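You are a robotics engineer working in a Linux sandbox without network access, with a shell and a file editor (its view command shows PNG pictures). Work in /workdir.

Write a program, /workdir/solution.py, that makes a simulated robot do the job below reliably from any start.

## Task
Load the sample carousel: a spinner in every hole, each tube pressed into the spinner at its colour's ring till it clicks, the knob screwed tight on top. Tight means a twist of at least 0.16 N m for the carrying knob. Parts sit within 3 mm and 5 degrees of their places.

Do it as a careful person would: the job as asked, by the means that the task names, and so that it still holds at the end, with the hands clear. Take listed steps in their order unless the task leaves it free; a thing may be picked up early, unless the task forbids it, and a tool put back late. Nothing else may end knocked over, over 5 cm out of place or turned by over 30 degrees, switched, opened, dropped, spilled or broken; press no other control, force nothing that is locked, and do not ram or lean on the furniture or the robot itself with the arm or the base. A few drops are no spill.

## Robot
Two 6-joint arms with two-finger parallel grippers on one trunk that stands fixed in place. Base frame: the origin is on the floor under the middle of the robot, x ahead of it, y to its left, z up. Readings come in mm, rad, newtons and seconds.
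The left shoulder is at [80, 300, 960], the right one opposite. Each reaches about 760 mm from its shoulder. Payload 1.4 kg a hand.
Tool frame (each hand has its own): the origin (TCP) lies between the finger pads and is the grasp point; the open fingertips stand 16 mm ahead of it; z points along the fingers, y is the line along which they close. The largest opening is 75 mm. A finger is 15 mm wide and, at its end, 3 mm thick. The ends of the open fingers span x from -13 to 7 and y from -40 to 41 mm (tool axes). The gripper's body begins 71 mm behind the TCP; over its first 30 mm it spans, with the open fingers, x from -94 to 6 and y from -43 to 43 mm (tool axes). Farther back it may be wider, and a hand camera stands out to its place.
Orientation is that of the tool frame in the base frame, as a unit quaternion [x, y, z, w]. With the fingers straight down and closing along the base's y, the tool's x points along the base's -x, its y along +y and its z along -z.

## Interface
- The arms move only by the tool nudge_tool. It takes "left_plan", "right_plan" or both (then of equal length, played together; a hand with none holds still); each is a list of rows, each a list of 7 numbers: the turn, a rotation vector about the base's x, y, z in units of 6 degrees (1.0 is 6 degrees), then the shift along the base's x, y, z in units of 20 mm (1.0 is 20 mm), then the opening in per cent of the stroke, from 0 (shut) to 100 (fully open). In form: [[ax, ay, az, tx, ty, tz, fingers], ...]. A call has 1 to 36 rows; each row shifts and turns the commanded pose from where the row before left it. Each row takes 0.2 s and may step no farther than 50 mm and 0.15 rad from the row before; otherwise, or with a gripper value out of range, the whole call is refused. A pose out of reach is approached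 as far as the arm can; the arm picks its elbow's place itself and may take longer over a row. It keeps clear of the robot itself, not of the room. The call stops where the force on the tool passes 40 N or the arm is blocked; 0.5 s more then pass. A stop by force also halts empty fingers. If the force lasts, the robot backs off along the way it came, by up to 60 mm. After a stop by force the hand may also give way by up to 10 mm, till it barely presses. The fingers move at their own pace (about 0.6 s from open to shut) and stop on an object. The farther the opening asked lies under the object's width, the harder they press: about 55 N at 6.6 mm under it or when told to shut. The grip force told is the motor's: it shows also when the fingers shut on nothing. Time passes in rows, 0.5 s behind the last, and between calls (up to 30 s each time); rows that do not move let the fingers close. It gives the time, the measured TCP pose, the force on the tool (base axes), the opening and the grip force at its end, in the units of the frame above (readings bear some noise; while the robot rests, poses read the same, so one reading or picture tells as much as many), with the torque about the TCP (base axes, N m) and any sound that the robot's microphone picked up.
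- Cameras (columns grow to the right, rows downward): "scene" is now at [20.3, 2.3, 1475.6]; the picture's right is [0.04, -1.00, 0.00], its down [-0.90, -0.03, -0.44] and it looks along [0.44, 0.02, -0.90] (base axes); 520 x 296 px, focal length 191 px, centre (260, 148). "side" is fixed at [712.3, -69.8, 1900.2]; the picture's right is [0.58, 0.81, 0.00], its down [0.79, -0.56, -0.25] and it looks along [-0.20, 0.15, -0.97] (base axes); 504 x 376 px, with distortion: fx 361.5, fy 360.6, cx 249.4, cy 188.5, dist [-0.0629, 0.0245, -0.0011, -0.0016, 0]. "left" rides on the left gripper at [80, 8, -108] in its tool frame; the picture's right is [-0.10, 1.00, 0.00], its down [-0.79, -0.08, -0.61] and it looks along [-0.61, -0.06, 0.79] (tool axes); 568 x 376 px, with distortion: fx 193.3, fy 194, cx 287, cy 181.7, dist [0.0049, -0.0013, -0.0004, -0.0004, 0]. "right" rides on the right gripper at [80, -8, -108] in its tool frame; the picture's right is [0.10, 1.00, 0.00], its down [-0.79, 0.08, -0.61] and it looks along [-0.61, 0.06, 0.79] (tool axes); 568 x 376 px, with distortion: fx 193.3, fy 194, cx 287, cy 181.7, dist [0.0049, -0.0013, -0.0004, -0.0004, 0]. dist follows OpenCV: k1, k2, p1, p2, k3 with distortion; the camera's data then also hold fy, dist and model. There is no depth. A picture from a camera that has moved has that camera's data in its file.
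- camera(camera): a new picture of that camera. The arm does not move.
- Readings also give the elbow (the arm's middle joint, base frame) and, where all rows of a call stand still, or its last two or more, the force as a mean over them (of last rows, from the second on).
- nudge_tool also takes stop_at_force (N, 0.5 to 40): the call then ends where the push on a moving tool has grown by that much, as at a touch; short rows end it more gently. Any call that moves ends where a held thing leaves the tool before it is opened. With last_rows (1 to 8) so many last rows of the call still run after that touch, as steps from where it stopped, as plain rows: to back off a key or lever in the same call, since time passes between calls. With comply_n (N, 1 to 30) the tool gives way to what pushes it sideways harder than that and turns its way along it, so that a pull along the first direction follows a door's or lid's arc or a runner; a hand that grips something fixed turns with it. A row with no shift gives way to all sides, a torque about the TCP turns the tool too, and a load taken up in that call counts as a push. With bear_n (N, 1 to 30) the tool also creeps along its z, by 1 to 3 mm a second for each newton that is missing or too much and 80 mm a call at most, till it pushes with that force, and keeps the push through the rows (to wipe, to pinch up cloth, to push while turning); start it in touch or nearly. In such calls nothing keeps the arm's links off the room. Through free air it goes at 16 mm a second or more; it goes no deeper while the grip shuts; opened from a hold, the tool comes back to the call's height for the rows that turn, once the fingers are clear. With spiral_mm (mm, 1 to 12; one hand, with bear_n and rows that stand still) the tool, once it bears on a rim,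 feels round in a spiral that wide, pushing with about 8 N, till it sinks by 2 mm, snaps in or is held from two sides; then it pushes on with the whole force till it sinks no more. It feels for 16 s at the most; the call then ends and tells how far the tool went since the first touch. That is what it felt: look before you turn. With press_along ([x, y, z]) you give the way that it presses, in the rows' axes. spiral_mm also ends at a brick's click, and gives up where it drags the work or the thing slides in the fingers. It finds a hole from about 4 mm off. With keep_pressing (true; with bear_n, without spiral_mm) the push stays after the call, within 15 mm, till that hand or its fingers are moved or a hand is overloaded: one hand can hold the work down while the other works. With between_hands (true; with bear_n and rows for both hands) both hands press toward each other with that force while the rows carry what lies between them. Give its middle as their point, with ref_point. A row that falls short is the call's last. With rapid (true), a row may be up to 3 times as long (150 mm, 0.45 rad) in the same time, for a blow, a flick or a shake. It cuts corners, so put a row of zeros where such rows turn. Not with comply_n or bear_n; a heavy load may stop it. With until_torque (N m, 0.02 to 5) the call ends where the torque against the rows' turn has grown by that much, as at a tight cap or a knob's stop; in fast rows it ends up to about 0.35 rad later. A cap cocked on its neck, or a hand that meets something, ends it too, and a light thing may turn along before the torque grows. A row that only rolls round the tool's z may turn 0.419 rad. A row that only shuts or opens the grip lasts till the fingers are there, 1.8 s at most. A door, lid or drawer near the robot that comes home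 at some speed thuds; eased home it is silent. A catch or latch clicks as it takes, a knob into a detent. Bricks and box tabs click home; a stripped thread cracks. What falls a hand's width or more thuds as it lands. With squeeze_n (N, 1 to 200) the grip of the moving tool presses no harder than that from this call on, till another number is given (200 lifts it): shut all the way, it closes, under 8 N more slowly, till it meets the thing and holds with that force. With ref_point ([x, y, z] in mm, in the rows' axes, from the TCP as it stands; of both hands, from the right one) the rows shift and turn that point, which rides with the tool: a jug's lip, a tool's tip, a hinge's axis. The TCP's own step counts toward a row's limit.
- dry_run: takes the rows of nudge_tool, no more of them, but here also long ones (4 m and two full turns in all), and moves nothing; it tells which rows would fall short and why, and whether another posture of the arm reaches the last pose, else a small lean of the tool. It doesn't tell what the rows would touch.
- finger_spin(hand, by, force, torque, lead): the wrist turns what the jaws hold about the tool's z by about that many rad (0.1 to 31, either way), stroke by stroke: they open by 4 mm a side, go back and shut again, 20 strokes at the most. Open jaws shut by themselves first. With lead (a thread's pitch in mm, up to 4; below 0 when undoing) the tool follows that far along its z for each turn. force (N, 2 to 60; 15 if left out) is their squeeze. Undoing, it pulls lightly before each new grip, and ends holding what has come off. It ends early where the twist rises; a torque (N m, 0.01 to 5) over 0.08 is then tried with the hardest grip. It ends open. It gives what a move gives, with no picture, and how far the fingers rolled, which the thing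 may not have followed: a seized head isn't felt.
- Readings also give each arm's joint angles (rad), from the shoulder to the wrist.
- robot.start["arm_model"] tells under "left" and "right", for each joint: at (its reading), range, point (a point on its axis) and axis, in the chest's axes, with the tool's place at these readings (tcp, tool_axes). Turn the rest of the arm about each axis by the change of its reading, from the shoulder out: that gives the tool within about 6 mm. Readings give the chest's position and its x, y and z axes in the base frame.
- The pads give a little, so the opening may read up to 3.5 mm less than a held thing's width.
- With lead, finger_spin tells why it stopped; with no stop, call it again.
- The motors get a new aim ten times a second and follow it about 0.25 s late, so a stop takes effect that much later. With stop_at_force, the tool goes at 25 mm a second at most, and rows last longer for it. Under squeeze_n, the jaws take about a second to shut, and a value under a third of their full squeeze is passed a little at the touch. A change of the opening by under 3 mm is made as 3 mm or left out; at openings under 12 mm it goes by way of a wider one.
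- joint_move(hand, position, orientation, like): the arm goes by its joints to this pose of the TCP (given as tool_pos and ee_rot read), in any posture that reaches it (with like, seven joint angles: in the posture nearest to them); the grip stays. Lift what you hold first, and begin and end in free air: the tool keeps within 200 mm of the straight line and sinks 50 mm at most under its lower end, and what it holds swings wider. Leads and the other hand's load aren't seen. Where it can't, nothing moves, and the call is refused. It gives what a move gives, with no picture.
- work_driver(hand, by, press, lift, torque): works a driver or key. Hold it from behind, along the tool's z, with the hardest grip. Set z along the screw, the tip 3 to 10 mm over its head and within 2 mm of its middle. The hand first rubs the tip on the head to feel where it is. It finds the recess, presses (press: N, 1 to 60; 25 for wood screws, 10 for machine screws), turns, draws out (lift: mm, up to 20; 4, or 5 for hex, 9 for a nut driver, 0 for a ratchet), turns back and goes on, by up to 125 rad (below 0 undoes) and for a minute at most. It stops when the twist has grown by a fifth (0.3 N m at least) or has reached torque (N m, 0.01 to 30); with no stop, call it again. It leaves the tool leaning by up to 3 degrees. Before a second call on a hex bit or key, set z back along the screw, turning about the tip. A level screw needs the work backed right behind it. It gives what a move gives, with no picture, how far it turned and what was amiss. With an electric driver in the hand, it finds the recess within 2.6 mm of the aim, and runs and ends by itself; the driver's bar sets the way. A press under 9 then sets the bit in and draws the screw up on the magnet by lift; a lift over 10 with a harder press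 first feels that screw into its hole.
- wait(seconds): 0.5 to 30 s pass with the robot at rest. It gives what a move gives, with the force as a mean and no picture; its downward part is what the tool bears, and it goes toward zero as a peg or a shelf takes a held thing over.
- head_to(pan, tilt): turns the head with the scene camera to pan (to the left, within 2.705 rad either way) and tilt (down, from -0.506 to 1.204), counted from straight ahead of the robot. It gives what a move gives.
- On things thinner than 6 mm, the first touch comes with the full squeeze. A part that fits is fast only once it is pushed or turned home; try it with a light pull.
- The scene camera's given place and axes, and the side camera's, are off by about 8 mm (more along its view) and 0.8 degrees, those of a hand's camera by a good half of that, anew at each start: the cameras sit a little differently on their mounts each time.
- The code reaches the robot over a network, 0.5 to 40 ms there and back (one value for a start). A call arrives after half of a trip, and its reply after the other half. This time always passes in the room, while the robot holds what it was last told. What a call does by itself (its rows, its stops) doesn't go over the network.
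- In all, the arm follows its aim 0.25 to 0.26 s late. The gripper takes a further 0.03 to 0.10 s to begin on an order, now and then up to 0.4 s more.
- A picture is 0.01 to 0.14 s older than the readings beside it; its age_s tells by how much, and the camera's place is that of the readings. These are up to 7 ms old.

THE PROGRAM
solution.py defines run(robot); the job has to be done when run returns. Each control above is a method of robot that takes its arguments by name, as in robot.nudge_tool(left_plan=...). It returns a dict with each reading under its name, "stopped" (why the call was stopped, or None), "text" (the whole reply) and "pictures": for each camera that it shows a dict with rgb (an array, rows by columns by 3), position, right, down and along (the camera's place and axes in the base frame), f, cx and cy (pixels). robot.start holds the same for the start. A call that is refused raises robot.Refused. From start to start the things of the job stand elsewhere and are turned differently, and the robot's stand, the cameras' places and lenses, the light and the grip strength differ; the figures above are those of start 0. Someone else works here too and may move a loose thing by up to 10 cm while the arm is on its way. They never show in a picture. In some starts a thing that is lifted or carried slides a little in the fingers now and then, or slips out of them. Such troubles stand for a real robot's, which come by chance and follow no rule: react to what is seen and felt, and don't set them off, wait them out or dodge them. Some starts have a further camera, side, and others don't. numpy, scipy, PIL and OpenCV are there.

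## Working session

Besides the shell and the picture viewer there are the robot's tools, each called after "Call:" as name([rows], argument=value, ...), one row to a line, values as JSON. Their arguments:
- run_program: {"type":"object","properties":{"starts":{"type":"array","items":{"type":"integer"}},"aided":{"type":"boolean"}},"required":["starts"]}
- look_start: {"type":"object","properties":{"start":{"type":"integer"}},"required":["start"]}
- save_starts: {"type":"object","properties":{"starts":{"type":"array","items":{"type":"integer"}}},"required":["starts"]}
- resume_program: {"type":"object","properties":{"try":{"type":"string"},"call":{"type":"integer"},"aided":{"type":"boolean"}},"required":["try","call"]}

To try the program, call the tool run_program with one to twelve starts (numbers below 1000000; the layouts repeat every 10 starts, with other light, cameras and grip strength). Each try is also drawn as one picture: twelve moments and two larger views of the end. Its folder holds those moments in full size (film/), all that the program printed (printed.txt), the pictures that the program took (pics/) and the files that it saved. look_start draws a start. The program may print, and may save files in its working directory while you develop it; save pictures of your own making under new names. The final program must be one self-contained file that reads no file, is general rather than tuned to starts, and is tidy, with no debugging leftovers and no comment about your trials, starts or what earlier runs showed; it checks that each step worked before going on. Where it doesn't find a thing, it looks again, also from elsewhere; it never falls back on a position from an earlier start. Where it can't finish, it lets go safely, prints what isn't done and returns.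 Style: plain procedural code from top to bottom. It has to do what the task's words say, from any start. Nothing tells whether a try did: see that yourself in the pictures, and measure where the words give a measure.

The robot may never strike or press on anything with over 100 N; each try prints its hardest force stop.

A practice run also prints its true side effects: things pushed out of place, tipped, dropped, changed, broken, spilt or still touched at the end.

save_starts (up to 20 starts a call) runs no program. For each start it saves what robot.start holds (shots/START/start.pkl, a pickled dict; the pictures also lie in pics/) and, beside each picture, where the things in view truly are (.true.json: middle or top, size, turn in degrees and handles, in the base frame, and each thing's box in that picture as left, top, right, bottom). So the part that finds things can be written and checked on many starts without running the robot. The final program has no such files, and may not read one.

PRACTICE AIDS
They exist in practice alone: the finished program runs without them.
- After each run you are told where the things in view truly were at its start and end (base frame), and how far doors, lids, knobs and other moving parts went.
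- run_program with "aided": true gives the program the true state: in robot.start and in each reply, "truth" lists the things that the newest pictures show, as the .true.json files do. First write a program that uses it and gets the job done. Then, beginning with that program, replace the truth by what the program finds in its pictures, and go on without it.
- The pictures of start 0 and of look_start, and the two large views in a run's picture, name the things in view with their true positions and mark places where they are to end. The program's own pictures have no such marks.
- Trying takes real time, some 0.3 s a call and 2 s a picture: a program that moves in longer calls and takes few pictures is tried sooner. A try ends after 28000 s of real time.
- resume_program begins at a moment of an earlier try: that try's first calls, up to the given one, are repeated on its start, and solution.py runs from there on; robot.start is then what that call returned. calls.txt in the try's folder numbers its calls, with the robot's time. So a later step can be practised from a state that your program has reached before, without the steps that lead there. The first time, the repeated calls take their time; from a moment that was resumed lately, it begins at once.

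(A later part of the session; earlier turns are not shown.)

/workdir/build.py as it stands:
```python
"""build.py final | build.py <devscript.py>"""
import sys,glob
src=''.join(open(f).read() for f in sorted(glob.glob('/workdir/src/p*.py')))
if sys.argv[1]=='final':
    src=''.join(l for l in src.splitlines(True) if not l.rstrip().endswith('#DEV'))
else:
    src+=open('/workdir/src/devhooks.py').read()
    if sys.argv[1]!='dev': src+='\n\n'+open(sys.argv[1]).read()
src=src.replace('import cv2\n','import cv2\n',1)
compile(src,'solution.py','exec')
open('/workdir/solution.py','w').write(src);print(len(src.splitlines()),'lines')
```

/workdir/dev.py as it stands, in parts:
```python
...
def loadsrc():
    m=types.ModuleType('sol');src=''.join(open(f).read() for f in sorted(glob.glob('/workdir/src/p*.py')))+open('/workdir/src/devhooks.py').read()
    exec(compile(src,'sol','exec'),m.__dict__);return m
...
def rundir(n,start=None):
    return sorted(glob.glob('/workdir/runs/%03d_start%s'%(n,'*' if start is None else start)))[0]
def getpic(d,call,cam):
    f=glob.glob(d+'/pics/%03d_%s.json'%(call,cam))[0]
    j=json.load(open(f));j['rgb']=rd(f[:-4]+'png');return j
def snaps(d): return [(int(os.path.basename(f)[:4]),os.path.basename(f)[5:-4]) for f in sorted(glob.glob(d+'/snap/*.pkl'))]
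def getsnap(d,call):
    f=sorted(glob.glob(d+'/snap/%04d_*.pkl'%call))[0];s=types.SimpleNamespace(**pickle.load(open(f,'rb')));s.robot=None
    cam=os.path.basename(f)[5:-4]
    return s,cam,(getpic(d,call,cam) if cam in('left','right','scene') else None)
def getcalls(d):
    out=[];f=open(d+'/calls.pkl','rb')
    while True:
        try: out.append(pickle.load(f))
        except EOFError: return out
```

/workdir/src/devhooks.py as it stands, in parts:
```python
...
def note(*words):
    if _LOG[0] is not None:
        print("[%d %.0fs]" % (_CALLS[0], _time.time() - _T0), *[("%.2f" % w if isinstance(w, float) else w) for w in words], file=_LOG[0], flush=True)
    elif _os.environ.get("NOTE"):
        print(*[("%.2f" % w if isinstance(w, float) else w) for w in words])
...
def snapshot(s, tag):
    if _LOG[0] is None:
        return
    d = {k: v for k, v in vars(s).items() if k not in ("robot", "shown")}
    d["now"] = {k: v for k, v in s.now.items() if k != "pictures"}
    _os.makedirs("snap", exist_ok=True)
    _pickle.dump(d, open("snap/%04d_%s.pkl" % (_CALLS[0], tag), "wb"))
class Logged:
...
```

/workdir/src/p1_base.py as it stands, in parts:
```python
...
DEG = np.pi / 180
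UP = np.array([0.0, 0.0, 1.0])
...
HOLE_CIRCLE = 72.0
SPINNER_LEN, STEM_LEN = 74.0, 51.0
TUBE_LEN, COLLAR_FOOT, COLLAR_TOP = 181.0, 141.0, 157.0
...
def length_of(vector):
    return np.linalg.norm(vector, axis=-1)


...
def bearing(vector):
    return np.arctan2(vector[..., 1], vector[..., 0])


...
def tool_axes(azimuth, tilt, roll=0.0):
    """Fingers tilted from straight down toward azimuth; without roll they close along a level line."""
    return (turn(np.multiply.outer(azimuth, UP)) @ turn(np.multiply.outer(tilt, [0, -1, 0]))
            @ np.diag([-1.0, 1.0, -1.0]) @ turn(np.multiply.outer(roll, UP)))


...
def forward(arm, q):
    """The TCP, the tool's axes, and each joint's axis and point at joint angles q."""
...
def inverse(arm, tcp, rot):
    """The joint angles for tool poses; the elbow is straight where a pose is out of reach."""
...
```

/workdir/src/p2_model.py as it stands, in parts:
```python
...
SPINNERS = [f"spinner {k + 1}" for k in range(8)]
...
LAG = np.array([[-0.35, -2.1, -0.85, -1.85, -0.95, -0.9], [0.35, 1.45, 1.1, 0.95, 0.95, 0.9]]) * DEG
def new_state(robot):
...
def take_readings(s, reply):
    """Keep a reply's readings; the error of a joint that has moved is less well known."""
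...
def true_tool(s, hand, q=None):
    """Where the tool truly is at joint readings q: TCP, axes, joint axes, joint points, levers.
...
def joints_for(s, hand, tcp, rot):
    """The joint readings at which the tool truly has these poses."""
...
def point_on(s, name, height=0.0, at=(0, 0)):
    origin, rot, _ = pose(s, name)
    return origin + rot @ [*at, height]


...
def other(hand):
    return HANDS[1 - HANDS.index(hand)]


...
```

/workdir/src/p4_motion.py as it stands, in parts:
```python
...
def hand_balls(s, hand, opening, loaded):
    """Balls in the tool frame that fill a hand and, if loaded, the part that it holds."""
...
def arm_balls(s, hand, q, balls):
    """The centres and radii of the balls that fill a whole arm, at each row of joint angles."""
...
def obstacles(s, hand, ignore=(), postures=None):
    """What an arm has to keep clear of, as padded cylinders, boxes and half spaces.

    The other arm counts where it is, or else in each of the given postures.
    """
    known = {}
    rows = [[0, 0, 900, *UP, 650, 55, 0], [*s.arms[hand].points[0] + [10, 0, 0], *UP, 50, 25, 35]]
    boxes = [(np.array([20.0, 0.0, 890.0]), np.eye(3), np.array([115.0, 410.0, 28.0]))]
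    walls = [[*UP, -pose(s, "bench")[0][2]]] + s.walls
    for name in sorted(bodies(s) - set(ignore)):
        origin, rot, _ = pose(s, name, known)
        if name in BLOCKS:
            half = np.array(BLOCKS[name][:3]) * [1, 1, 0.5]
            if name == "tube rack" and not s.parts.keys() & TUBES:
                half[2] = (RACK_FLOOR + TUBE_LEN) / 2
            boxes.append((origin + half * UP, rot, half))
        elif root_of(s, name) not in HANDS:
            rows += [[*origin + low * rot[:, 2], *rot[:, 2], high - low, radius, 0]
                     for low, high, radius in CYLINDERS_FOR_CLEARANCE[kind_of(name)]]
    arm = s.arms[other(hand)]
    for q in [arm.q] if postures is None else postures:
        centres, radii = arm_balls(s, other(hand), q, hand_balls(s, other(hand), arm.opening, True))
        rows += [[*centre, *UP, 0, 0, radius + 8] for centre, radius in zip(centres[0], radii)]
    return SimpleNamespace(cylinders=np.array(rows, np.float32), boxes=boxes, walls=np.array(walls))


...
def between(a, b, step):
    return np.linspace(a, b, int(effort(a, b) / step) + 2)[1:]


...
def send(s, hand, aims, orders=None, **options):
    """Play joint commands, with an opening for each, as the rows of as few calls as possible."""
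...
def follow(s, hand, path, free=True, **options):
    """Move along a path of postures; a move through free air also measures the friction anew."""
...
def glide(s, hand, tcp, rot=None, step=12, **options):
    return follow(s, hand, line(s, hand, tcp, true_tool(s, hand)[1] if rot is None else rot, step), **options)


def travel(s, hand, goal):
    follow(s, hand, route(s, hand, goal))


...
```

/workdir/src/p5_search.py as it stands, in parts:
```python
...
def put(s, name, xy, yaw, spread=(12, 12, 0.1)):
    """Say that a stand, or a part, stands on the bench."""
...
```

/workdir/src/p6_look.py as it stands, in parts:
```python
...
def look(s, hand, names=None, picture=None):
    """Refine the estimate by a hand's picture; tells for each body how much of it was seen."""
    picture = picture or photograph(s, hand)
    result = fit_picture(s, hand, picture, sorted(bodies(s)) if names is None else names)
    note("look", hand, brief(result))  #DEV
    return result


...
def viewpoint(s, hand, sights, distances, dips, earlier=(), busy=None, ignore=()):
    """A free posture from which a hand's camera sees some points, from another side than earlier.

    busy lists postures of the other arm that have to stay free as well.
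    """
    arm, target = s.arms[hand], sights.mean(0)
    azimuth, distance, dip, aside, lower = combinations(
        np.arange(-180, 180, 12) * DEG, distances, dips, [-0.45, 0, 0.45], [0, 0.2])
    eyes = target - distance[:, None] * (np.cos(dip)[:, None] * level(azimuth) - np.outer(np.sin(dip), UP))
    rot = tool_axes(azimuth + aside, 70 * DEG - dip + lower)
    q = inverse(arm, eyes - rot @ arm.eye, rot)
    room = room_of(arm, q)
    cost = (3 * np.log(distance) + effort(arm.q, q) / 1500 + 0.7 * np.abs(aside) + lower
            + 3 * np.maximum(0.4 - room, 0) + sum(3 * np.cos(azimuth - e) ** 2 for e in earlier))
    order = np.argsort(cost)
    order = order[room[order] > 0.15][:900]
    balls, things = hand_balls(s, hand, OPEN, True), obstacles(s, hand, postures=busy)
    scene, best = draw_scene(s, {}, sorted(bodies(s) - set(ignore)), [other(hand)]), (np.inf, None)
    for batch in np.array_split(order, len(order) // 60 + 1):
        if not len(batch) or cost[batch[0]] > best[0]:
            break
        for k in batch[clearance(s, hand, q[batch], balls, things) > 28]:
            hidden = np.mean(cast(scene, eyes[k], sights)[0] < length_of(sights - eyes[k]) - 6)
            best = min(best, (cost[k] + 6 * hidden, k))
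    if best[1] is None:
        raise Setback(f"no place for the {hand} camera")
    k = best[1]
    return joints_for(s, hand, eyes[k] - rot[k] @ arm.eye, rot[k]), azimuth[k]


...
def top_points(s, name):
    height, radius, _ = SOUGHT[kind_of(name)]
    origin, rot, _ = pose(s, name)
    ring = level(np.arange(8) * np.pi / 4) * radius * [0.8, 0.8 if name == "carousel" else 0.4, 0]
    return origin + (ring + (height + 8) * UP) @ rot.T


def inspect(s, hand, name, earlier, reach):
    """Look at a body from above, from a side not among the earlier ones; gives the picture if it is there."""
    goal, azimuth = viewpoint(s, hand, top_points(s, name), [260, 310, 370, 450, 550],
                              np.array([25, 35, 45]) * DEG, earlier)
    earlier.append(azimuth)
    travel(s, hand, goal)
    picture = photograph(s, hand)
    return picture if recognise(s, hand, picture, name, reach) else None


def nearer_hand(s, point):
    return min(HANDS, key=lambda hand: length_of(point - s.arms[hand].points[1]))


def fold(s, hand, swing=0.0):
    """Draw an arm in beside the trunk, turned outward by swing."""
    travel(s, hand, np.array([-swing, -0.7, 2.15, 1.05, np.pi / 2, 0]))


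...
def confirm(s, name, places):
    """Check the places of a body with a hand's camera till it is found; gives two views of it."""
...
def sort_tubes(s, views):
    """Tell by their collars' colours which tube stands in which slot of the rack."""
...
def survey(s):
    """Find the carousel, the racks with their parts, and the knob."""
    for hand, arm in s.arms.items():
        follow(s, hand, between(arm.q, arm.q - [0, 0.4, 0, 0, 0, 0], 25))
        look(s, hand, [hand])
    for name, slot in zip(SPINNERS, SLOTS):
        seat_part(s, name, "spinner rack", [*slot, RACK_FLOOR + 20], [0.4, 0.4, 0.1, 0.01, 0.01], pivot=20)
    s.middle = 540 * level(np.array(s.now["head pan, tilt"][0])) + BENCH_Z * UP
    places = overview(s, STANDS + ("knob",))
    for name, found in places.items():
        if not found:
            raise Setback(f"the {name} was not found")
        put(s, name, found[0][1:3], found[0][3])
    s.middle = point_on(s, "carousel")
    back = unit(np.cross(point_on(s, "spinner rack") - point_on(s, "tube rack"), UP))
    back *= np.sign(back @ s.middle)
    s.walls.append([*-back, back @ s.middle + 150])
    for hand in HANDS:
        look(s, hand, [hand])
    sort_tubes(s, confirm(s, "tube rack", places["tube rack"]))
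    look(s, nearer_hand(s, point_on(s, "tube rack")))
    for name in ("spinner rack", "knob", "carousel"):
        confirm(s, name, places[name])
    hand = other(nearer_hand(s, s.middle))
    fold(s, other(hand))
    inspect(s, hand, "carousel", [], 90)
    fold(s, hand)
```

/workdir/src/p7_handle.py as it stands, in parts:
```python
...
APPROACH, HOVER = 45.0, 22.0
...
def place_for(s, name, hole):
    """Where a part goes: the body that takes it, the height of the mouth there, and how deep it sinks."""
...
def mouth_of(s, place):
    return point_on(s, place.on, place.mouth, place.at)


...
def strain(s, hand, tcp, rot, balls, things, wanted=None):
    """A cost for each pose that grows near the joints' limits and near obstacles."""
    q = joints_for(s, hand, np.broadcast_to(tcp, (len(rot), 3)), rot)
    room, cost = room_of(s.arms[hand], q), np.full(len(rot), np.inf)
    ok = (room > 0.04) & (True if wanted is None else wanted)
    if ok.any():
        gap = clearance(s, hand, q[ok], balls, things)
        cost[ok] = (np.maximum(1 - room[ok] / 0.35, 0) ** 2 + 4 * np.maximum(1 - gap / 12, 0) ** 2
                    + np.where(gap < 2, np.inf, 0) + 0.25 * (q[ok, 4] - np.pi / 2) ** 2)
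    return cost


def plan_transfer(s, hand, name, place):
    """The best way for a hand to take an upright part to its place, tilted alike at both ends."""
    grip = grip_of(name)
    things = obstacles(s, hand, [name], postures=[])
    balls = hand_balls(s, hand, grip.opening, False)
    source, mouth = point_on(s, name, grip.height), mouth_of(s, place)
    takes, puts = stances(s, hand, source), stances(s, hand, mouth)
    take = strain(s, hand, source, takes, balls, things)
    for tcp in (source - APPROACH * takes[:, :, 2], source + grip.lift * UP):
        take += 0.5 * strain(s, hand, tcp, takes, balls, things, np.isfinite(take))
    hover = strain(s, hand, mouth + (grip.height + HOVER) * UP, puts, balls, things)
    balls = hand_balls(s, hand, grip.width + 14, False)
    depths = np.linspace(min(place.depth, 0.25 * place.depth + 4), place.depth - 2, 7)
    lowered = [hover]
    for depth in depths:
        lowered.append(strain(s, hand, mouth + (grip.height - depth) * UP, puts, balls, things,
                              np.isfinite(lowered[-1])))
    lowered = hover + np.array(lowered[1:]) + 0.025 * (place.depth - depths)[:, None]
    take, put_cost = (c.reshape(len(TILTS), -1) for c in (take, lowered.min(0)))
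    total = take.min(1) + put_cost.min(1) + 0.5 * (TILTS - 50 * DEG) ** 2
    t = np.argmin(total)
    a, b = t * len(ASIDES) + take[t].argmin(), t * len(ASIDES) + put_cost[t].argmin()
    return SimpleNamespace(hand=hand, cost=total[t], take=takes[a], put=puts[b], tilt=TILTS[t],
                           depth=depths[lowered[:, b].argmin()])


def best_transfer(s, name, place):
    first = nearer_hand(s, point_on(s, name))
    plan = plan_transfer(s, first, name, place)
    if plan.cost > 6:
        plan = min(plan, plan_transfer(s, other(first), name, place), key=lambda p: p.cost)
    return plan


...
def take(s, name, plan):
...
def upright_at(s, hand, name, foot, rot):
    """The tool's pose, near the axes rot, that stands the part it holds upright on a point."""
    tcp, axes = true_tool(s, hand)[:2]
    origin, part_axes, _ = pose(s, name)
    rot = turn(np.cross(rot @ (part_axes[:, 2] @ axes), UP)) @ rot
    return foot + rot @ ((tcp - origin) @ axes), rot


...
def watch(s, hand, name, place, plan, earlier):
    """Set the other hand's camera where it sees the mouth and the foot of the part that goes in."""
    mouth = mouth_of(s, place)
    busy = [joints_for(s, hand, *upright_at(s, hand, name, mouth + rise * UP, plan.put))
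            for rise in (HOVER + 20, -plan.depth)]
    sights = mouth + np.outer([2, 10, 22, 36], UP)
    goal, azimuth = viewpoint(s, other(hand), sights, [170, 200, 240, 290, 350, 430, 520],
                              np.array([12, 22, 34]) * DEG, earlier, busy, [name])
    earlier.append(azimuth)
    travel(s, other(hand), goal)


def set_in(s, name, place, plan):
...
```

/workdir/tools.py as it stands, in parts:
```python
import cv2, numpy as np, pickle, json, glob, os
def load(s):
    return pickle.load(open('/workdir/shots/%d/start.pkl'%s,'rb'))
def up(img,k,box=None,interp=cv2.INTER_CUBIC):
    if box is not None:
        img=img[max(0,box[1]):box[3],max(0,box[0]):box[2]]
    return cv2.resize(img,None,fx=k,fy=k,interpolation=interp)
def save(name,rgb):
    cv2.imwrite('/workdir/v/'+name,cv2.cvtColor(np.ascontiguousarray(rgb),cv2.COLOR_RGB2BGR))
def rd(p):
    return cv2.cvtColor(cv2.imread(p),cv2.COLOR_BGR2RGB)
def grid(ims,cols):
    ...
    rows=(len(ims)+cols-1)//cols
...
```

```bash
cd /workdir; tail -22 runs/008_start0/log.txt | cut -c1-200; grep -n -E "slot" runs/008_start9/log.txt | cut -c1-100;  awk '/PLAN/{c++} c==2' runs/008_start9/log.txt | cut -c1-190 | sed 's/  */ /g'; grep -E "entered|lowered|seated|gripped" runs/008_start9/log.txt | sed 's/  */ /g'
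```

```text
[20 55s] TEXT nudge_tool None ['left hand out of reach, approached as far as the arm can: row 12 (row 12: the arm would meet the other arm; short by 13.0 mm and 0.087 rad)']
[20 55s] Traceback (most recent call last):
  File "solution.py", line 1478, in run
    survey(s)
    ~~~~~~^^^
  File "solution.py", line 1204, in survey
    confirm(s, name, places[name])
    ~~~~~~~^^^^^^^^^^^^^^^^^^^^^^^
  File "solution.py", line 1156, in confirm
    picture = inspect(s, hand, name, earlier, 90)
  File "solution.py", line 1107, in inspect
    travel(s, hand, goal)
    ~~~~~~^^^^^^^^^^^^^^^
  File "solution.py", line 917, in travel
    follow(s, hand, route(s, hand, goal))
    ~~~~~~^^^^^^^^^^^^^^^^^^^^^^^^^^^^^^^
  File "solution.py", line 889, in follow
    heard = send(s, hand, [taken_up, *aims, *[aims[-1]] * 3, rest], **options)
  File "solution.py", line 868, in send
    raise Setback(f"the {hand} arm stopped: {reply['stopped'] or 'out of reach'}")
<run_path>.Setback: the left arm stopped: out of reach

39:[30 106s] slot 0 black tube 0.08 [0.08 0.76]
40:[30 106s] slot 1 red tube 0.73 [0.49 0.73]
41:[30 106s] slot 2 purple tube 0.53 [0.38 0.53]
42:[30 106s] slot 3 yellow tube 1.57 [0.06 0.61]
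43:[30 106s] slot 4 green tube 1.04 [0.13 0.88]
44:[30 106s] slot 5 orange tube 0.30 [0.3  0.74]
45:[30 106s] slot 6 blue tube 0.34 [0.34 0.82]
46:[30 106s] slot 7 white tube 0.07 [0.07 0.71]
[79 243s] PLAN spinner 6 3 left 0.40 tilt 39.00 depth 38.25
[81 249s] follow left n 16 move [-38.81 -8.62 34. -22.36 12.61 14.79] miss [ 0.48 -0.2 0.37 -0.04 0.06 0.11] mm [ 1.34 -2.66 -0.9 ]
[82 251s] look left carousel:0.00/11 S1:0.78/102 S2:0.71/55 S3:0.56/68 S4:0.80/41 S6:0.62/117 S7:0.63/57 S8:0.81/67 Srack:0.46/106
[83 253s] follow left n 1 move [-0.45 0.05 -0.4 -0.15 0.06 -0.42] miss [ 0.28 0.18 -0.4 0.15 0.06 0.25] mm [2.21 0.94 0.99]
[84 255s] follow left n 4 move [ -2.32 13.03 -1.9 -11.35 -1.27 -1.88] miss [ 0.02 0.09 -0.1 -0.06 0.29 0.05] mm [-0.31 0.87 0.18]
[85 257s] look left S1:0.60/125 S2:0.92/25 S3:0.67/51 S4:0.54/46 S6:0.57/147 S7:0.39/38 S8:0.62/56 Srack:0.44/112
[85 257s] take miss [ 0.36 -1.27 -1.29]
[86 261s] gripped 24.50 22.70
[87 266s] follow left n 8 move [ 0.01 -11.51 -6.63 18.13 -0. 0.01] miss [ 0.16 0.28 -0.07 0.43 0.12 0.1 ] mm [-0.06 -1.69 -1.94]
[88 268s] look left S1:0.69/102 S2:0.67/94 S3:0.72/25 S4:0.80/45 S6:0.61/141 S7:0.63/103 S8:0.74/82 Srack:0.33/91
[88 268s] in hand [ 0.32 -0.04 0.32 -0.62 -1.01]
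[89 270s] follow right n 4 move [ -6.64 1.84 -8.87 14.76 -16.26 -11.04] miss [-0.12 -0.47 -0.01 -0.27 -0.01 0.15] mm [ 1. -0.65 5.65]
[90 272s] look right carousel:0.87/301 S4:0.50/8 S5:0.65/51 S6:0.74/19 S8:0.67/12 whiteT:0.85/20 yellowT:0.36/22
[91 280s] follow left n 18 move [ 37.53 6.3 -29.52 25.52 4.49 6.63] miss [ 0.28 0.52 -0.34 -0.02 -0.08 -0.04] mm [ 2.55 -1.13 -1.27]
[92 281s] look left carousel:0.88/179 S2:0.12/8 S3:0.50/24 S5:0.79/43 S6:0.61/148
[93 282s] look right carousel:0.88/303 S4:0.62/8 S5:0.69/51 S6:0.84/45 S8:0.56/16 whiteT:0.70/20 yellowT:0.77/22
[93 282s] in hand [ 0.15 0.03 0.48 -0.75 -1.76]
[94 285s] follow left n 2 move [-0.54 0.87 1.88 -1.67 0.02 0.28] miss [-0.14 -0.07 -0.22 0.06 -0.02 0.06] mm [0.29 1.11 1.62]
[95 286s] look left carousel:0.89/198 S1:0.18/11 S2:0.59/32 S3:0.57/37 S4:0.85/13 S5:0.76/34 S6:0.57/135 Srack:0.00/10
[96 288s] look right carousel:0.88/301 S4:0.62/8 S5:0.71/51 S6:0.80/45 S8:0.62/16 whiteT:0.80/20 yellowT:0.82/22
[96 288s] steer miss [-1.27 0.14] gap 10.90
[97 291s] follow left n 1 move [ 0. 0. 0. -0.22 -0.18 0. ] miss [ 0. 0. 0. -0.18 -0.05 0. ] mm [0.7 0.2 0.31]
[97 291s] steer miss [0.8 0.29] gap 11.49
[98 294s] follow left n 1 move [0. 0. 0. 0.18 0. 0. ] miss [0.17 0. 0. 0.33 0. 0.06] mm [-0.51 -1.61 -0.59]
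[98 294s] steer miss [-1.18 -1.62] gap 10.49
[99 297s] follow left n 1 move [ 0. 0. 0. -0.4 0.25 0. ] miss [-0.17 0. 0. 0.23 0.04 -0.06] mm [-1.49 0.74 -0.39]
[99 297s] steer miss [-1.36 0.43] gap 10.95
[100 299s] follow left n 1 move [ 0. 0. 0. -0.2 -0.26 0. ] miss [ 0. 0. 0. -0.31 0.09 0. ] mm [0.94 0.76 0.6 ]
[100 299s] steer miss [1.18 1.04] gap 11.80
[101 302s] follow left n 1 move [ 0. 0. 0. 0.34 -0.11 0. ] miss [-0.11 0. 0. -0.34 -0.12 0. ] mm [0.94 0.96 0.55]
[101 302s] steer miss [1.21 1.01] gap 11.71
[102 304s] follow left n 1 move [0. 0. 0. 0.34 0. 0. ] miss [ 0.11 0. 0.11 -0.17 0.11 0. ] mm [ 0.32 -0.35 -0.35]
[103 305s] look left carousel:0.88/199 S1:0.20/10 S2:0.50/32 S3:0.46/35 S4:0.82/11 S5:0.82/34 S6:0.58/137 Srack:0.00/10
[104 307s] look right carousel:0.89/300 S4:0.75/8 S5:0.71/51 S6:0.82/45 S8:0.53/15 whiteT:0.71/21 yellowT:0.91/22
[104 307s] steer miss [0.08 0.29] gap 10.91
[105 311s] follow left n 8 move [0. 2.64 0. 0. 0. 0. ] miss [ 0. -0.64 0. 0. 0. 0. ] mm [0.24 0.12 4.11]
[106 313s] look right carousel:0.88/295 S4:0.62/8 S5:0.69/49 S6:0.82/40 S8:0.53/15 whiteT:0.76/21 yellowT:1.00/22
[106 313s] entered [-0.52 0.02 -1.88] [-0.3, 0.3, 2.3]
[107 319s] follow left n 8 move [ 0.28 1.24 7.92 -10.65 0.3 -0.13] miss [ 0. -0.43 -0.02 -0.64 0.73 0.01] mm [1.54 3.05 4.37]
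[108 321s] look right carousel:0.87/294 S4:0.62/8 S5:0.80/49 S6:0.83/29 S8:0.53/15 whiteT:0.76/21 yellowT:0.95/22
[108 321s] lowered [ 2.56 4.49 -33.38] of 38.25 [-0.1, 0.5, -0.2]
[110 324s] follow left n 5 move [ 0. -3.39 -8.9 12.24 -0. 0.01] miss [0.11 0.47 0.08 0.19 0. 0.1 ] mm [-0.55 -1.21 -3.85]
[111 325s] look right carousel:0.89/296 S4:0.62/8 S5:0.73/49 S6:0.68/37 S8:0.53/15 whiteT:0.70/20 yellowT:0.95/22
[112 326s] look left carousel:0.89/178 S2:0.76/21 S3:0.52/33 S4:0.94/16 S5:0.72/39 S6:0.61/71 Srack:0.00/9
[112 326s] seated [ 0.03 0.14 -0.6 -0.55 0.44]
[54 184s] gripped 24.00 21.00
[73 230s] entered [-1.21 -0.46 -3.14] [-1.2, -0.8, 1.1]
[75 237s] lowered [ 0.86 -0.22 -38.44] of 38.25 [0.9, 0.5, -0.6]
[79 243s] seated [-0.17 0.14 -0.49 -0.33 -0.21]
[86 261s] gripped 24.50 22.70
[106 313s] entered [-0.52 0.02 -1.88] [-0.3, 0.3, 2.3]
[108 321s] lowered [ 2.56 4.49 -33.38] of 38.25 [-0.1, 0.5, -0.2]
[112 326s] seated [ 0.03 0.14 -0.6 -0.55 0.44]
[118 340s] gripped 24.20 21.60
[133 378s] entered [-1.17 0.04 -1.86] [-0.2, -0.6, 1.1]
[135 386s] lowered [ 17.61 -0.87 -18.11] of 38.25 [-2.3, -0.5, 10.3]
[139 394s] seated [ 0.19 -0.23 -0.58 0.21 0.45]
[146 409s] gripped 24.00 21.90
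[167 458s] entered [ 0.96 -0.56 -4.75] [-0.9, 0.5, 0.1]
[169 465s] lowered [ 0.85 0.51 -37.74] of 38.25 [-0.1, 0.0, 0.6]
[173 473s] seated [-0.19 -0.11 -0.34 0.36 0.56]
[179 488s] gripped 24.00 21.60
[195 527s] entered [-0.55 -1.05 -2.36] [0.0, -0.6, 1.8]
[197 536s] lowered [ 0.39 1.42 -37.39] of 38.25 [0.8, -0.1, -0.8]
[201 543s] seated [-0.07 -0.24 -0.47 -0.18 0.1 ]
[209 563s] gripped 24.50 21.40
[226 611s] entered [ 2.12 0.97 -1.84] [0.3, 0.1, 1.0]
[228 620s] lowered [ 1.92 2.34 -35.97] of 38.25 [1.6, 0.5, 0.1]
[232 627s] seated [-0.22 -0.02 -0.21 -0.29 0.63]
[239 643s] gripped 23.50 22.00
[256 694s] entered [-0.54 -0.58 -2.33] [0.0, 0.2, 0.1]
[258 704s] lowered [ 1.06 0.68 -37.03] of 38.25 [0.9, -1.0, 0.8]
[262 713s] seated [-0.45 0.08 -0.55 -0.5 0.24]
[270 735s] gripped 23.80 21.50
[295 810s] entered [ 0.58 -0.37 -6.82] [0.5, -0.3, 0.9]
[297 820s] lowered [ 0.42 1.02 -35.85] of 38.25 [0.6, -0.5, 0.2]
[301 827s] seated [-0.22 0.12 -0.53 -0.07 0.45]
```

```bash
cd /workdir; cat > t3.py <<'E'
from dev import *
M=loadsrc();d=rundir(8,0);C=getcalls(d)
s,cam,p=getsnap(d,snaps(d)[-1][0]);M.take_readings(s,C[-1][3])
for h in M.HANDS:
    print(h,np.degrees(s.arms[h].q),M.true_tool(s,h)[0],M.true_tool(s,h)[3][2:4])
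A=[M.arm_balls(s,h,s.arms[h].q,M.hand_balls(s,h,75,False)) for h in M.HANDS]
D=np.linalg.norm(A[0][0][0][:,None]-A[1][0][0],axis=2)-A[0][1][:,None]-A[1][1];i,j=np.unravel_index(D.argmin(),D.shape);print(D.min(),i,j,A[0][0][0][i],A[1][0][0][j],A[0][1][i],A[1][1][j])
d=rundir(8,9);ims=[]
for c,t in snaps(d):
    if 20<c<=31 and t in M.HANDS: ims.append(getpic(d,c,t)['rgb'][::-1,::-1]);print(c,t)
d=rundir(8,0)
for c,t in snaps(d):
    if 9<c<=16 and t in M.HANDS: ims.append(getpic(d,c,t)['rgb'][::-1,::-1]);print(c,t)
save('a.png',grid(ims[2:],3))
E
python t3.py; grep slot runs/008_start0/log.txt
```

```text
[14 39s] slot 0 black tube 0.14 [0.14 0.62]
[14 39s] slot 1 red tube 0.61 [0.59 0.61]
[14 39s] slot 2 purple tube 0.32 [0.32 0.44]
[14 39s] slot 3 yellow tube 0.90 [0.43 0.59]
[14 39s] slot 4 green tube 0.69 [0.3  0.69]
[14 39s] slot 5 orange tube 0.27 [0.27 0.76]
[14 39s] slot 6 blue tube 0.41 [0.36 0.41]
[14 39s] slot 7 white tube 0.20 [0.2  0.42]Traceback (most recent call last):
  File "/workdir/t3.py", line 3, in <module>
    s,cam,p=getsnap(d,snaps(d)[-1][0]);M.take_readings(s,C[-1][3])
            ~~~~~~~^^^^^^^^^^^^^^^^^^^
  File "/workdir/dev.py", line 38, in getsnap
    return s,cam,(getpic(d,call,cam) if cam in('left','right','scene') else None)
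                  ~~~~~~^^^^^^^^^^^^
  File "/workdir/dev.py", line 32, in getpic
    f=glob.glob(d+'/pics/%03d_%s.json'%(call,cam))[0]
      ~~~~~~~~~~~~~~~~~~~~~~~~~~~~~~~~~~~~~~~~~~~~^^^
IndexError: list index out of range
```

View /workdir/v/a.png

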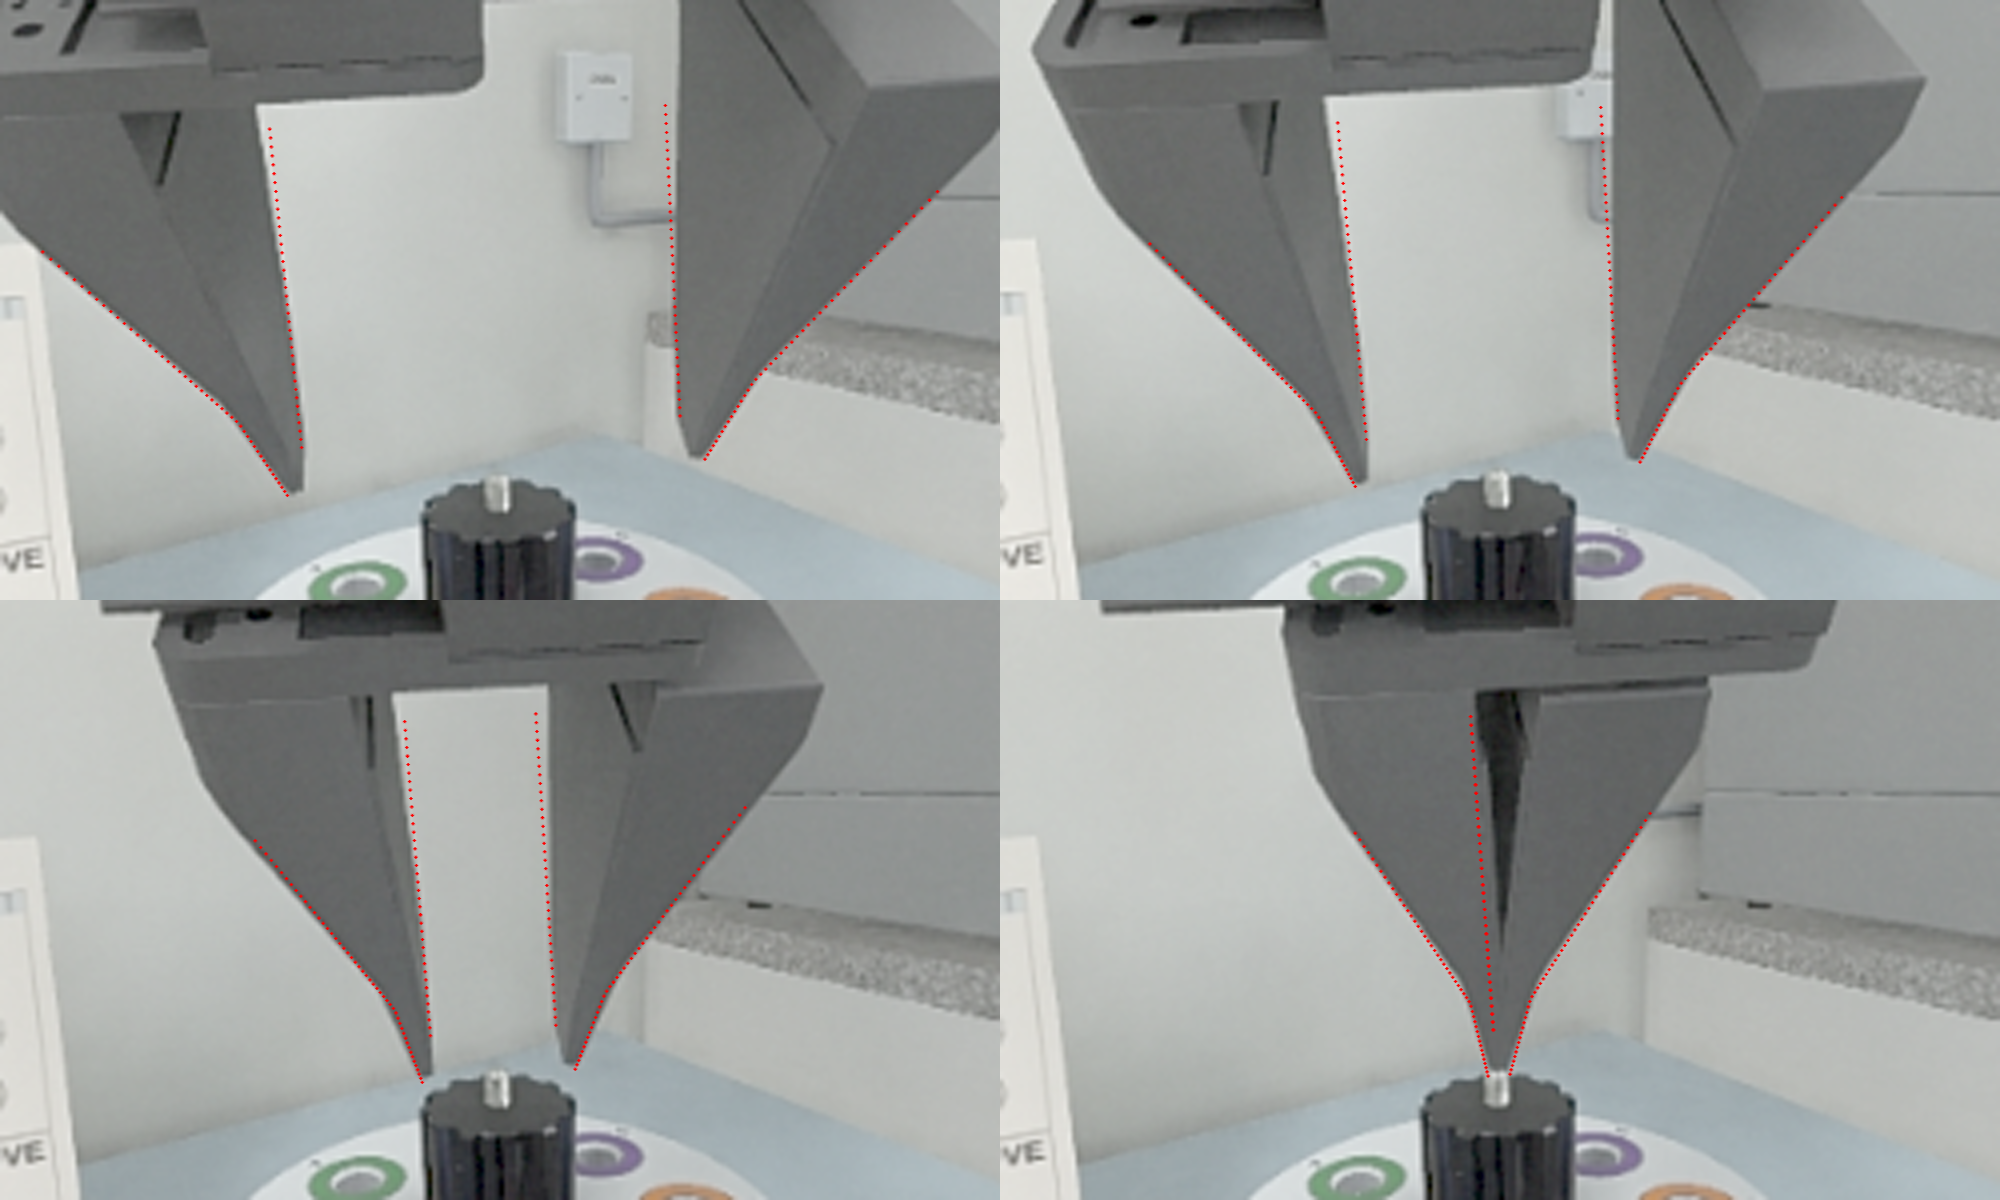

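```bash
cd /workdir; ls runs/008_start0/pics | tr '\n' ' '; ls runs/008_start0/snap | tr '\n' ' '; ls runs/008_start9/pics | wc -l; ls runs/008_start9/snap | wc -l; ls runs/008_start9/pics | tail -4; du -sh runs/008_start9
```

```text
000_left.json 000_left.png 000_right.json 000_right.png 000_scene.json 000_scene.png 000_side.json 000_side.png 002_left.json 002_left.png 005_right.json 005_right.png 010_scene.json 010_scene.png 011_left.json 011_left.png 012_right.json 012_right.png 015_right.json 015_right.png 018_right.json 018_right.png 019_right.json 019_right.png 022_left.json 022_left.png 024_left.json 024_left.png 0002_left.pkl 0004_right.pkl 0008_scene.pkl 0009_left.pkl 0010_right.pkl 0012_right.pkl 0014_right.pkl 0015_right.pkl 0017_left.pkl 0019_left.pkl 282
147
342_right.json
342_right.png
343_left.json
343_left.png
77M	runs/008_start9
```

```bash
cd /workdir; python - <<'E'
p=open('dev.py').read()
p=p.replace('''    f=glob.glob(d+'/pics/%03d_%s.json'%(call,cam))[0]
''','''    S=[c for c,t in snaps(d) if t==cam];F=sorted((f for f in glob.glob(d+'/pics/*_%s.json'%cam) if not os.path.basename(f).startswith('000')),key=lambda f:int(os.path.basename(f).split('_')[0]))
    f=F[S.index(call)-len(S)]
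''').replace("f=sorted(glob.glob(d+'/snap/%04d_*.pkl'%call))[0];","f=sorted(glob.glob(d+'/snap/%04d_*.pkl'%call),key=lambda f:os.path.basename(f)[5:-4] not in('left','right','scene'))[0];")
open('dev.py','w').write(p)
E
python t3.py
```

```text
left [ 36.9   16.1  106.91  37.7  107.31  39.59] [378.19  90.92 886.94] [[ 140.01  242.78 1212.62]
 [ 330.42  101.31 1126.7 ]]
right [ 47.61  20.11  99.69  64.11 133.9   95.4 ] [ 361.82 -108.26  907.04] [[ 143.96 -216.03 1206.44]
 [ 309.51  -40.97 1131.99]]
50.996963017642 51 51 [248.82  83.79 958.92] [258.72  -5.15 933.66] 21.0 21.0
23 left
24 right
26 left
28 left
30 left
31 left
10 right
12 right
14 right
15 right
```

View /workdir/v/a.png

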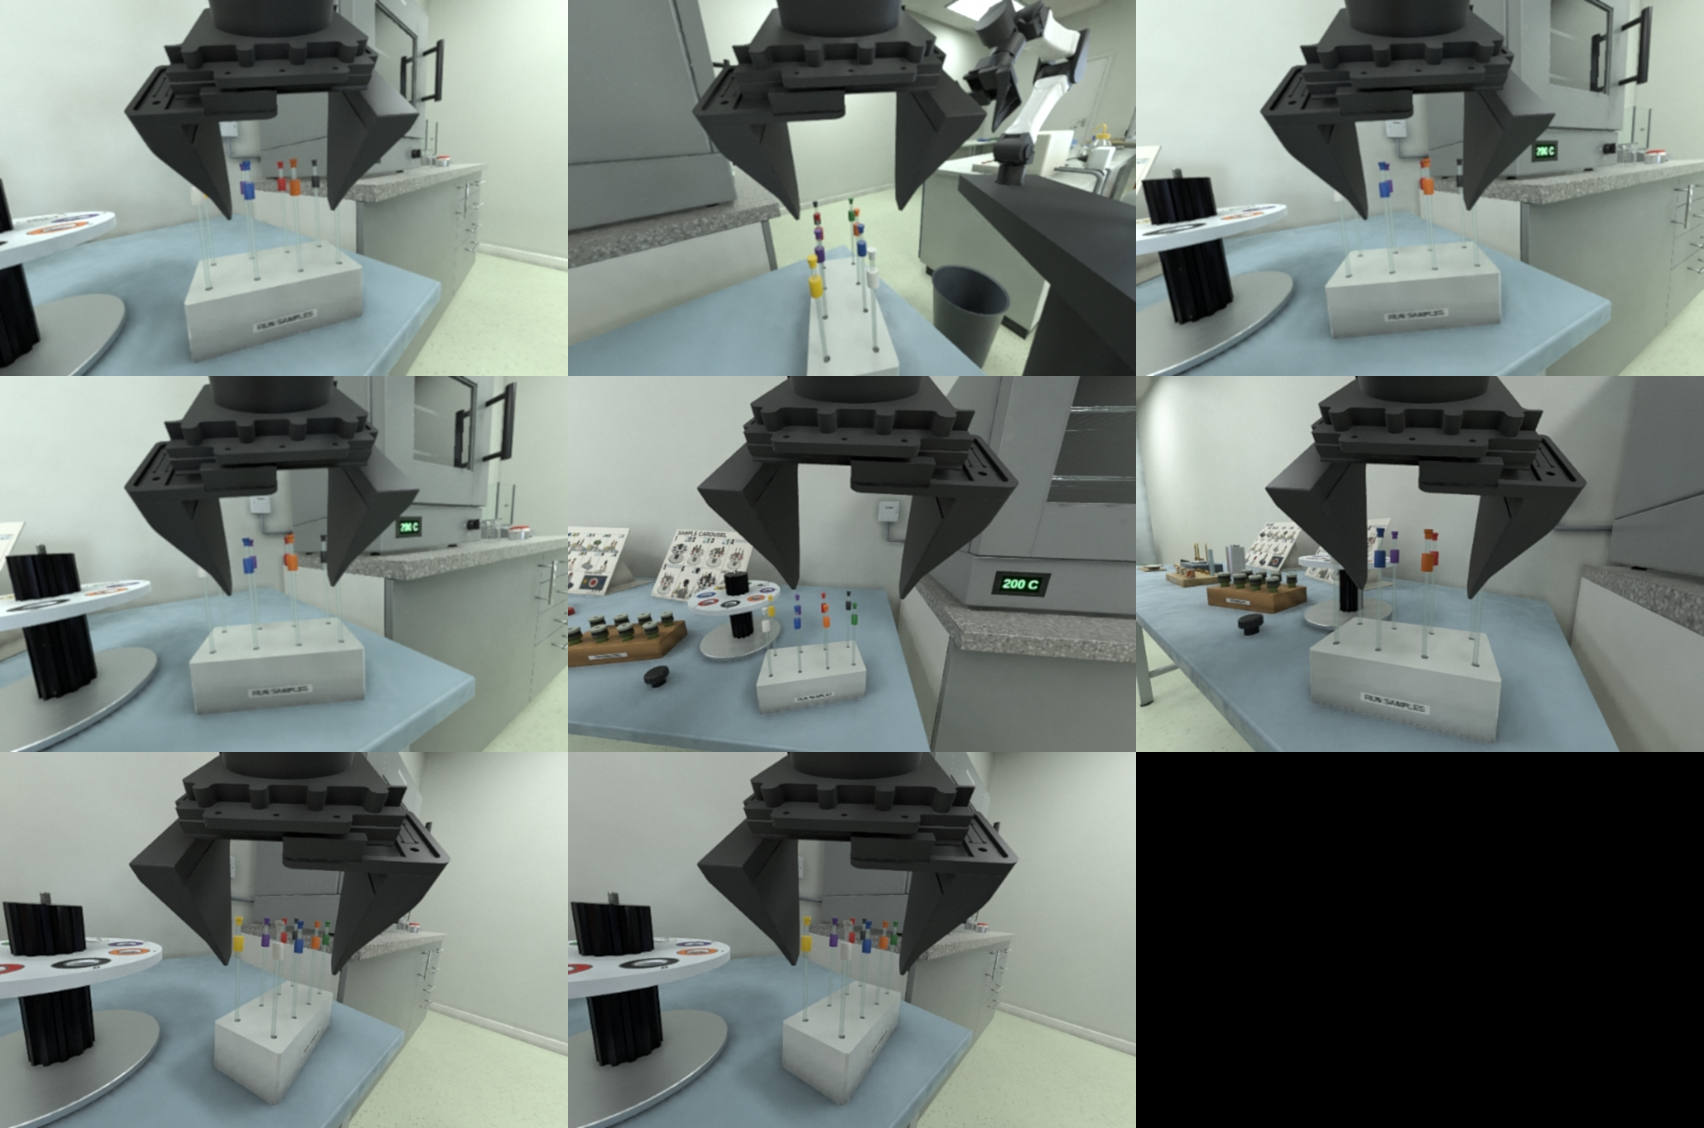

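```bash
cd /workdir; python - <<'E'
import re
def sub(f,a,b,n=1):
    p=open('/workdir/src/'+f).read();assert a in p,(f,a);open('/workdir/src/'+f,'w').write(p.replace(a,b))
sub('p1_base.py','SPINNER_LEN, STEM_LEN = 74.0, 51.0','SPINNER_LEN, STEM_LEN = 74.0, 52.0')
sub('p4_motion.py','0, 0, radius + 8] for','0, 0, radius + 28] for')
sub('p6_look.py','+ 0.7 * np.abs(aside) + lower\n','+ 0.7 * np.abs(aside) + lower + 3 * np.abs(dip - dips[0])\n')
sub('p6_look.py','np.array([25, 35, 45]) * DEG, earlier)','np.array([48, 38, 28, 18]) * DEG, earlier)')
sub('p6_look.py','''    return origin + (ring + (height + 8) * UP) @ rot.T''','''    return origin + (ring + (height + (70 if name == "tube rack" else 8)) * UP) @ rot.T''')
sub('p6_look.py','''    sort_tubes(s, confirm(s, "tube rack", places["tube rack"]))
    look(s, nearer_hand(s, point_on(s, "tube rack")))
''','''    sort_tubes(s, confirm(s, "tube rack", places["tube rack"]))
    look(s, nearer_hand(s, point_on(s, "tube rack")))
    fold(s, nearer_hand(s, point_on(s, "tube rack")))
''')
sub('p7_handle.py','np.array([12, 22, 34]) * DEG','np.array([20, 12, 28, 36]) * DEG')
sub('p7_handle.py','ok = (room > 0.04)','ok = (room > 0.02)')
sub('p7_handle.py','depths = np.linspace(min(place.depth, 0.25 * place.depth + 4), place.depth - 2, 7)','depths = np.linspace(min(place.depth - 2, 0.14 * place.depth + 5), place.depth - 2, 8)')
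E
cat > /workdir/sub.py <<'E'
def sub(f,a,b):
    p=open('/workdir/src/'+f).read();assert p.count(a)>=1,(f,a);open('/workdir/src/'+f,'w').write(p.replace(a,b))
def cut(f,a,b,new):
    "replace from marker a up to (not including) marker b"
    p=open('/workdir/src/'+f).read();i=p.index(a);j=p.index(b,i+1) if b else len(p);open('/workdir/src/'+f,'w').write(p[:i]+new+p[j:])
E
cat > x3.py <<'E'
def friction(s):
    hand = "right"; arm = s.arms[hand]
    for h, a in s.arms.items():
        follow(s, h, between(a.q, a.q - [0, 0.4, 0, 0, 0, 0], 25))
    goal = inverse(arm, np.array([620., -20, 1060]), tool_axes(0.45, 75 * DEG))
    fold(s, "left"); travel(s, hand, goal); follow(s, hand, [goal])
    for j in (3, 4, 5, 0):
        e = np.eye(6)[j] * DEG; base = arm.aim.copy(); q0 = arm.q.copy()
        half = np.diff(LAG, axis=0)[0][j] / 2 / DEG
        step = 0.1 if j else 0.04
        out = []
        for k in range(14):
            send(s, hand, [base + e * (0.7 * half + step * k)] * 2); out.append((arm.q - q0)[j] / DEG)
        note("ramp", j, np.array(out))
        out = []
        for k in (0, 0, 0, 1, 2, 3, 4, 5, 6, 7, 8):
            t = base + e * (half + step * k)
            send(s, hand, [t - e * (2 * half + 10 * step)] * 3 + [t - e * 5 * step] + [t] * 4); out.append((arm.q - q0)[j] / DEG)
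        note("approach", j, np.array(out))
        out = []
        for k in (0, 0, 1, 2, 3, 4, 5, 6):
            t = base + e * (step * k)
            send(s, hand, [t + e * half * a for a in (2.2, -2.1, 2.0, -1.9, 1.8, -1.7, 1.6, -1.5, 1.4, -1.3, 1.2, -1.1, 1, 0)]); out.append((arm.q - q0)[j] / DEG)
        note("dither", j, np.array(out))
    for k in range(3):
        p, r = forward(arm, goal + k * 0.05)[:2]
        o = s.robot.joint_move(hand=hand, position=p.tolist(), orientation=Rotation.from_matrix(r).as_quat().tolist()); take_readings(s, o)
        note("joint_move", (arm.q - goal - k * 0.05) / DEG)
        arm.aim = goal + k * 0.05
        follow(s, hand, between(arm.q, goal + k * 0.05 + 0.04, 10))


def run(robot):
    s = new_state(Logged(robot))
    if _os.getcwd().endswith("12"):
        return friction(s)
    try:
        survey(s)
        snapshot(s, "surveyed")
        for hole in (3, 4, 1, 0):
            left = [n for n in SPINNERS if s.parts[n].on != "carousel"]
            base = s.arms["left"].points[0]
            name = min(left, key=lambda n: length_of(point_on(s, n) - base))
            place = place_for(s, name, hole)
            plan = best_transfer(s, name, place)
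            note("PLAN", name, hole, plan.hand, plan.cost, "tilt", plan.tilt / DEG, "depth", plan.depth)
            take(s, name, plan)
            set_in(s, name, place, plan)
        snapshot(s, "spinners")
        name = "green tube"; place = place_for(s, name, 3); plan = best_transfer(s, name, place)
        note("PLAN", name, plan.hand, plan.cost, "tilt", plan.tilt / DEG, "depth", plan.depth)
        take(s, name, plan)
        s.plan, s.place = plan, place
        snapshot(s, "tubeheld")
        hand, watcher = plan.hand, other(plan.hand)
        over = lambda rise: upright_at(s, hand, name, mouth_of(s, place) + rise * UP, plan.put)
        earlier = [bearing(plan.put[:, 2])]
        watch(s, hand, name, place, plan, earlier); look(s, watcher)
        travel(s, hand, joints_for(s, hand, *over(HOVER)))
        look(s, hand); look(s, watcher)
        watch(s, hand, name, place, plan, earlier[1:]); look(s, watcher)
        glide(s, hand, *over(9)); look(s, watcher)
        snapshot(s, "hover")
    except Setback as e:
        print("SETBACK", e); note(_tb.format_exc())
E
python build.py x3.py
```

```text
1540 lines
```

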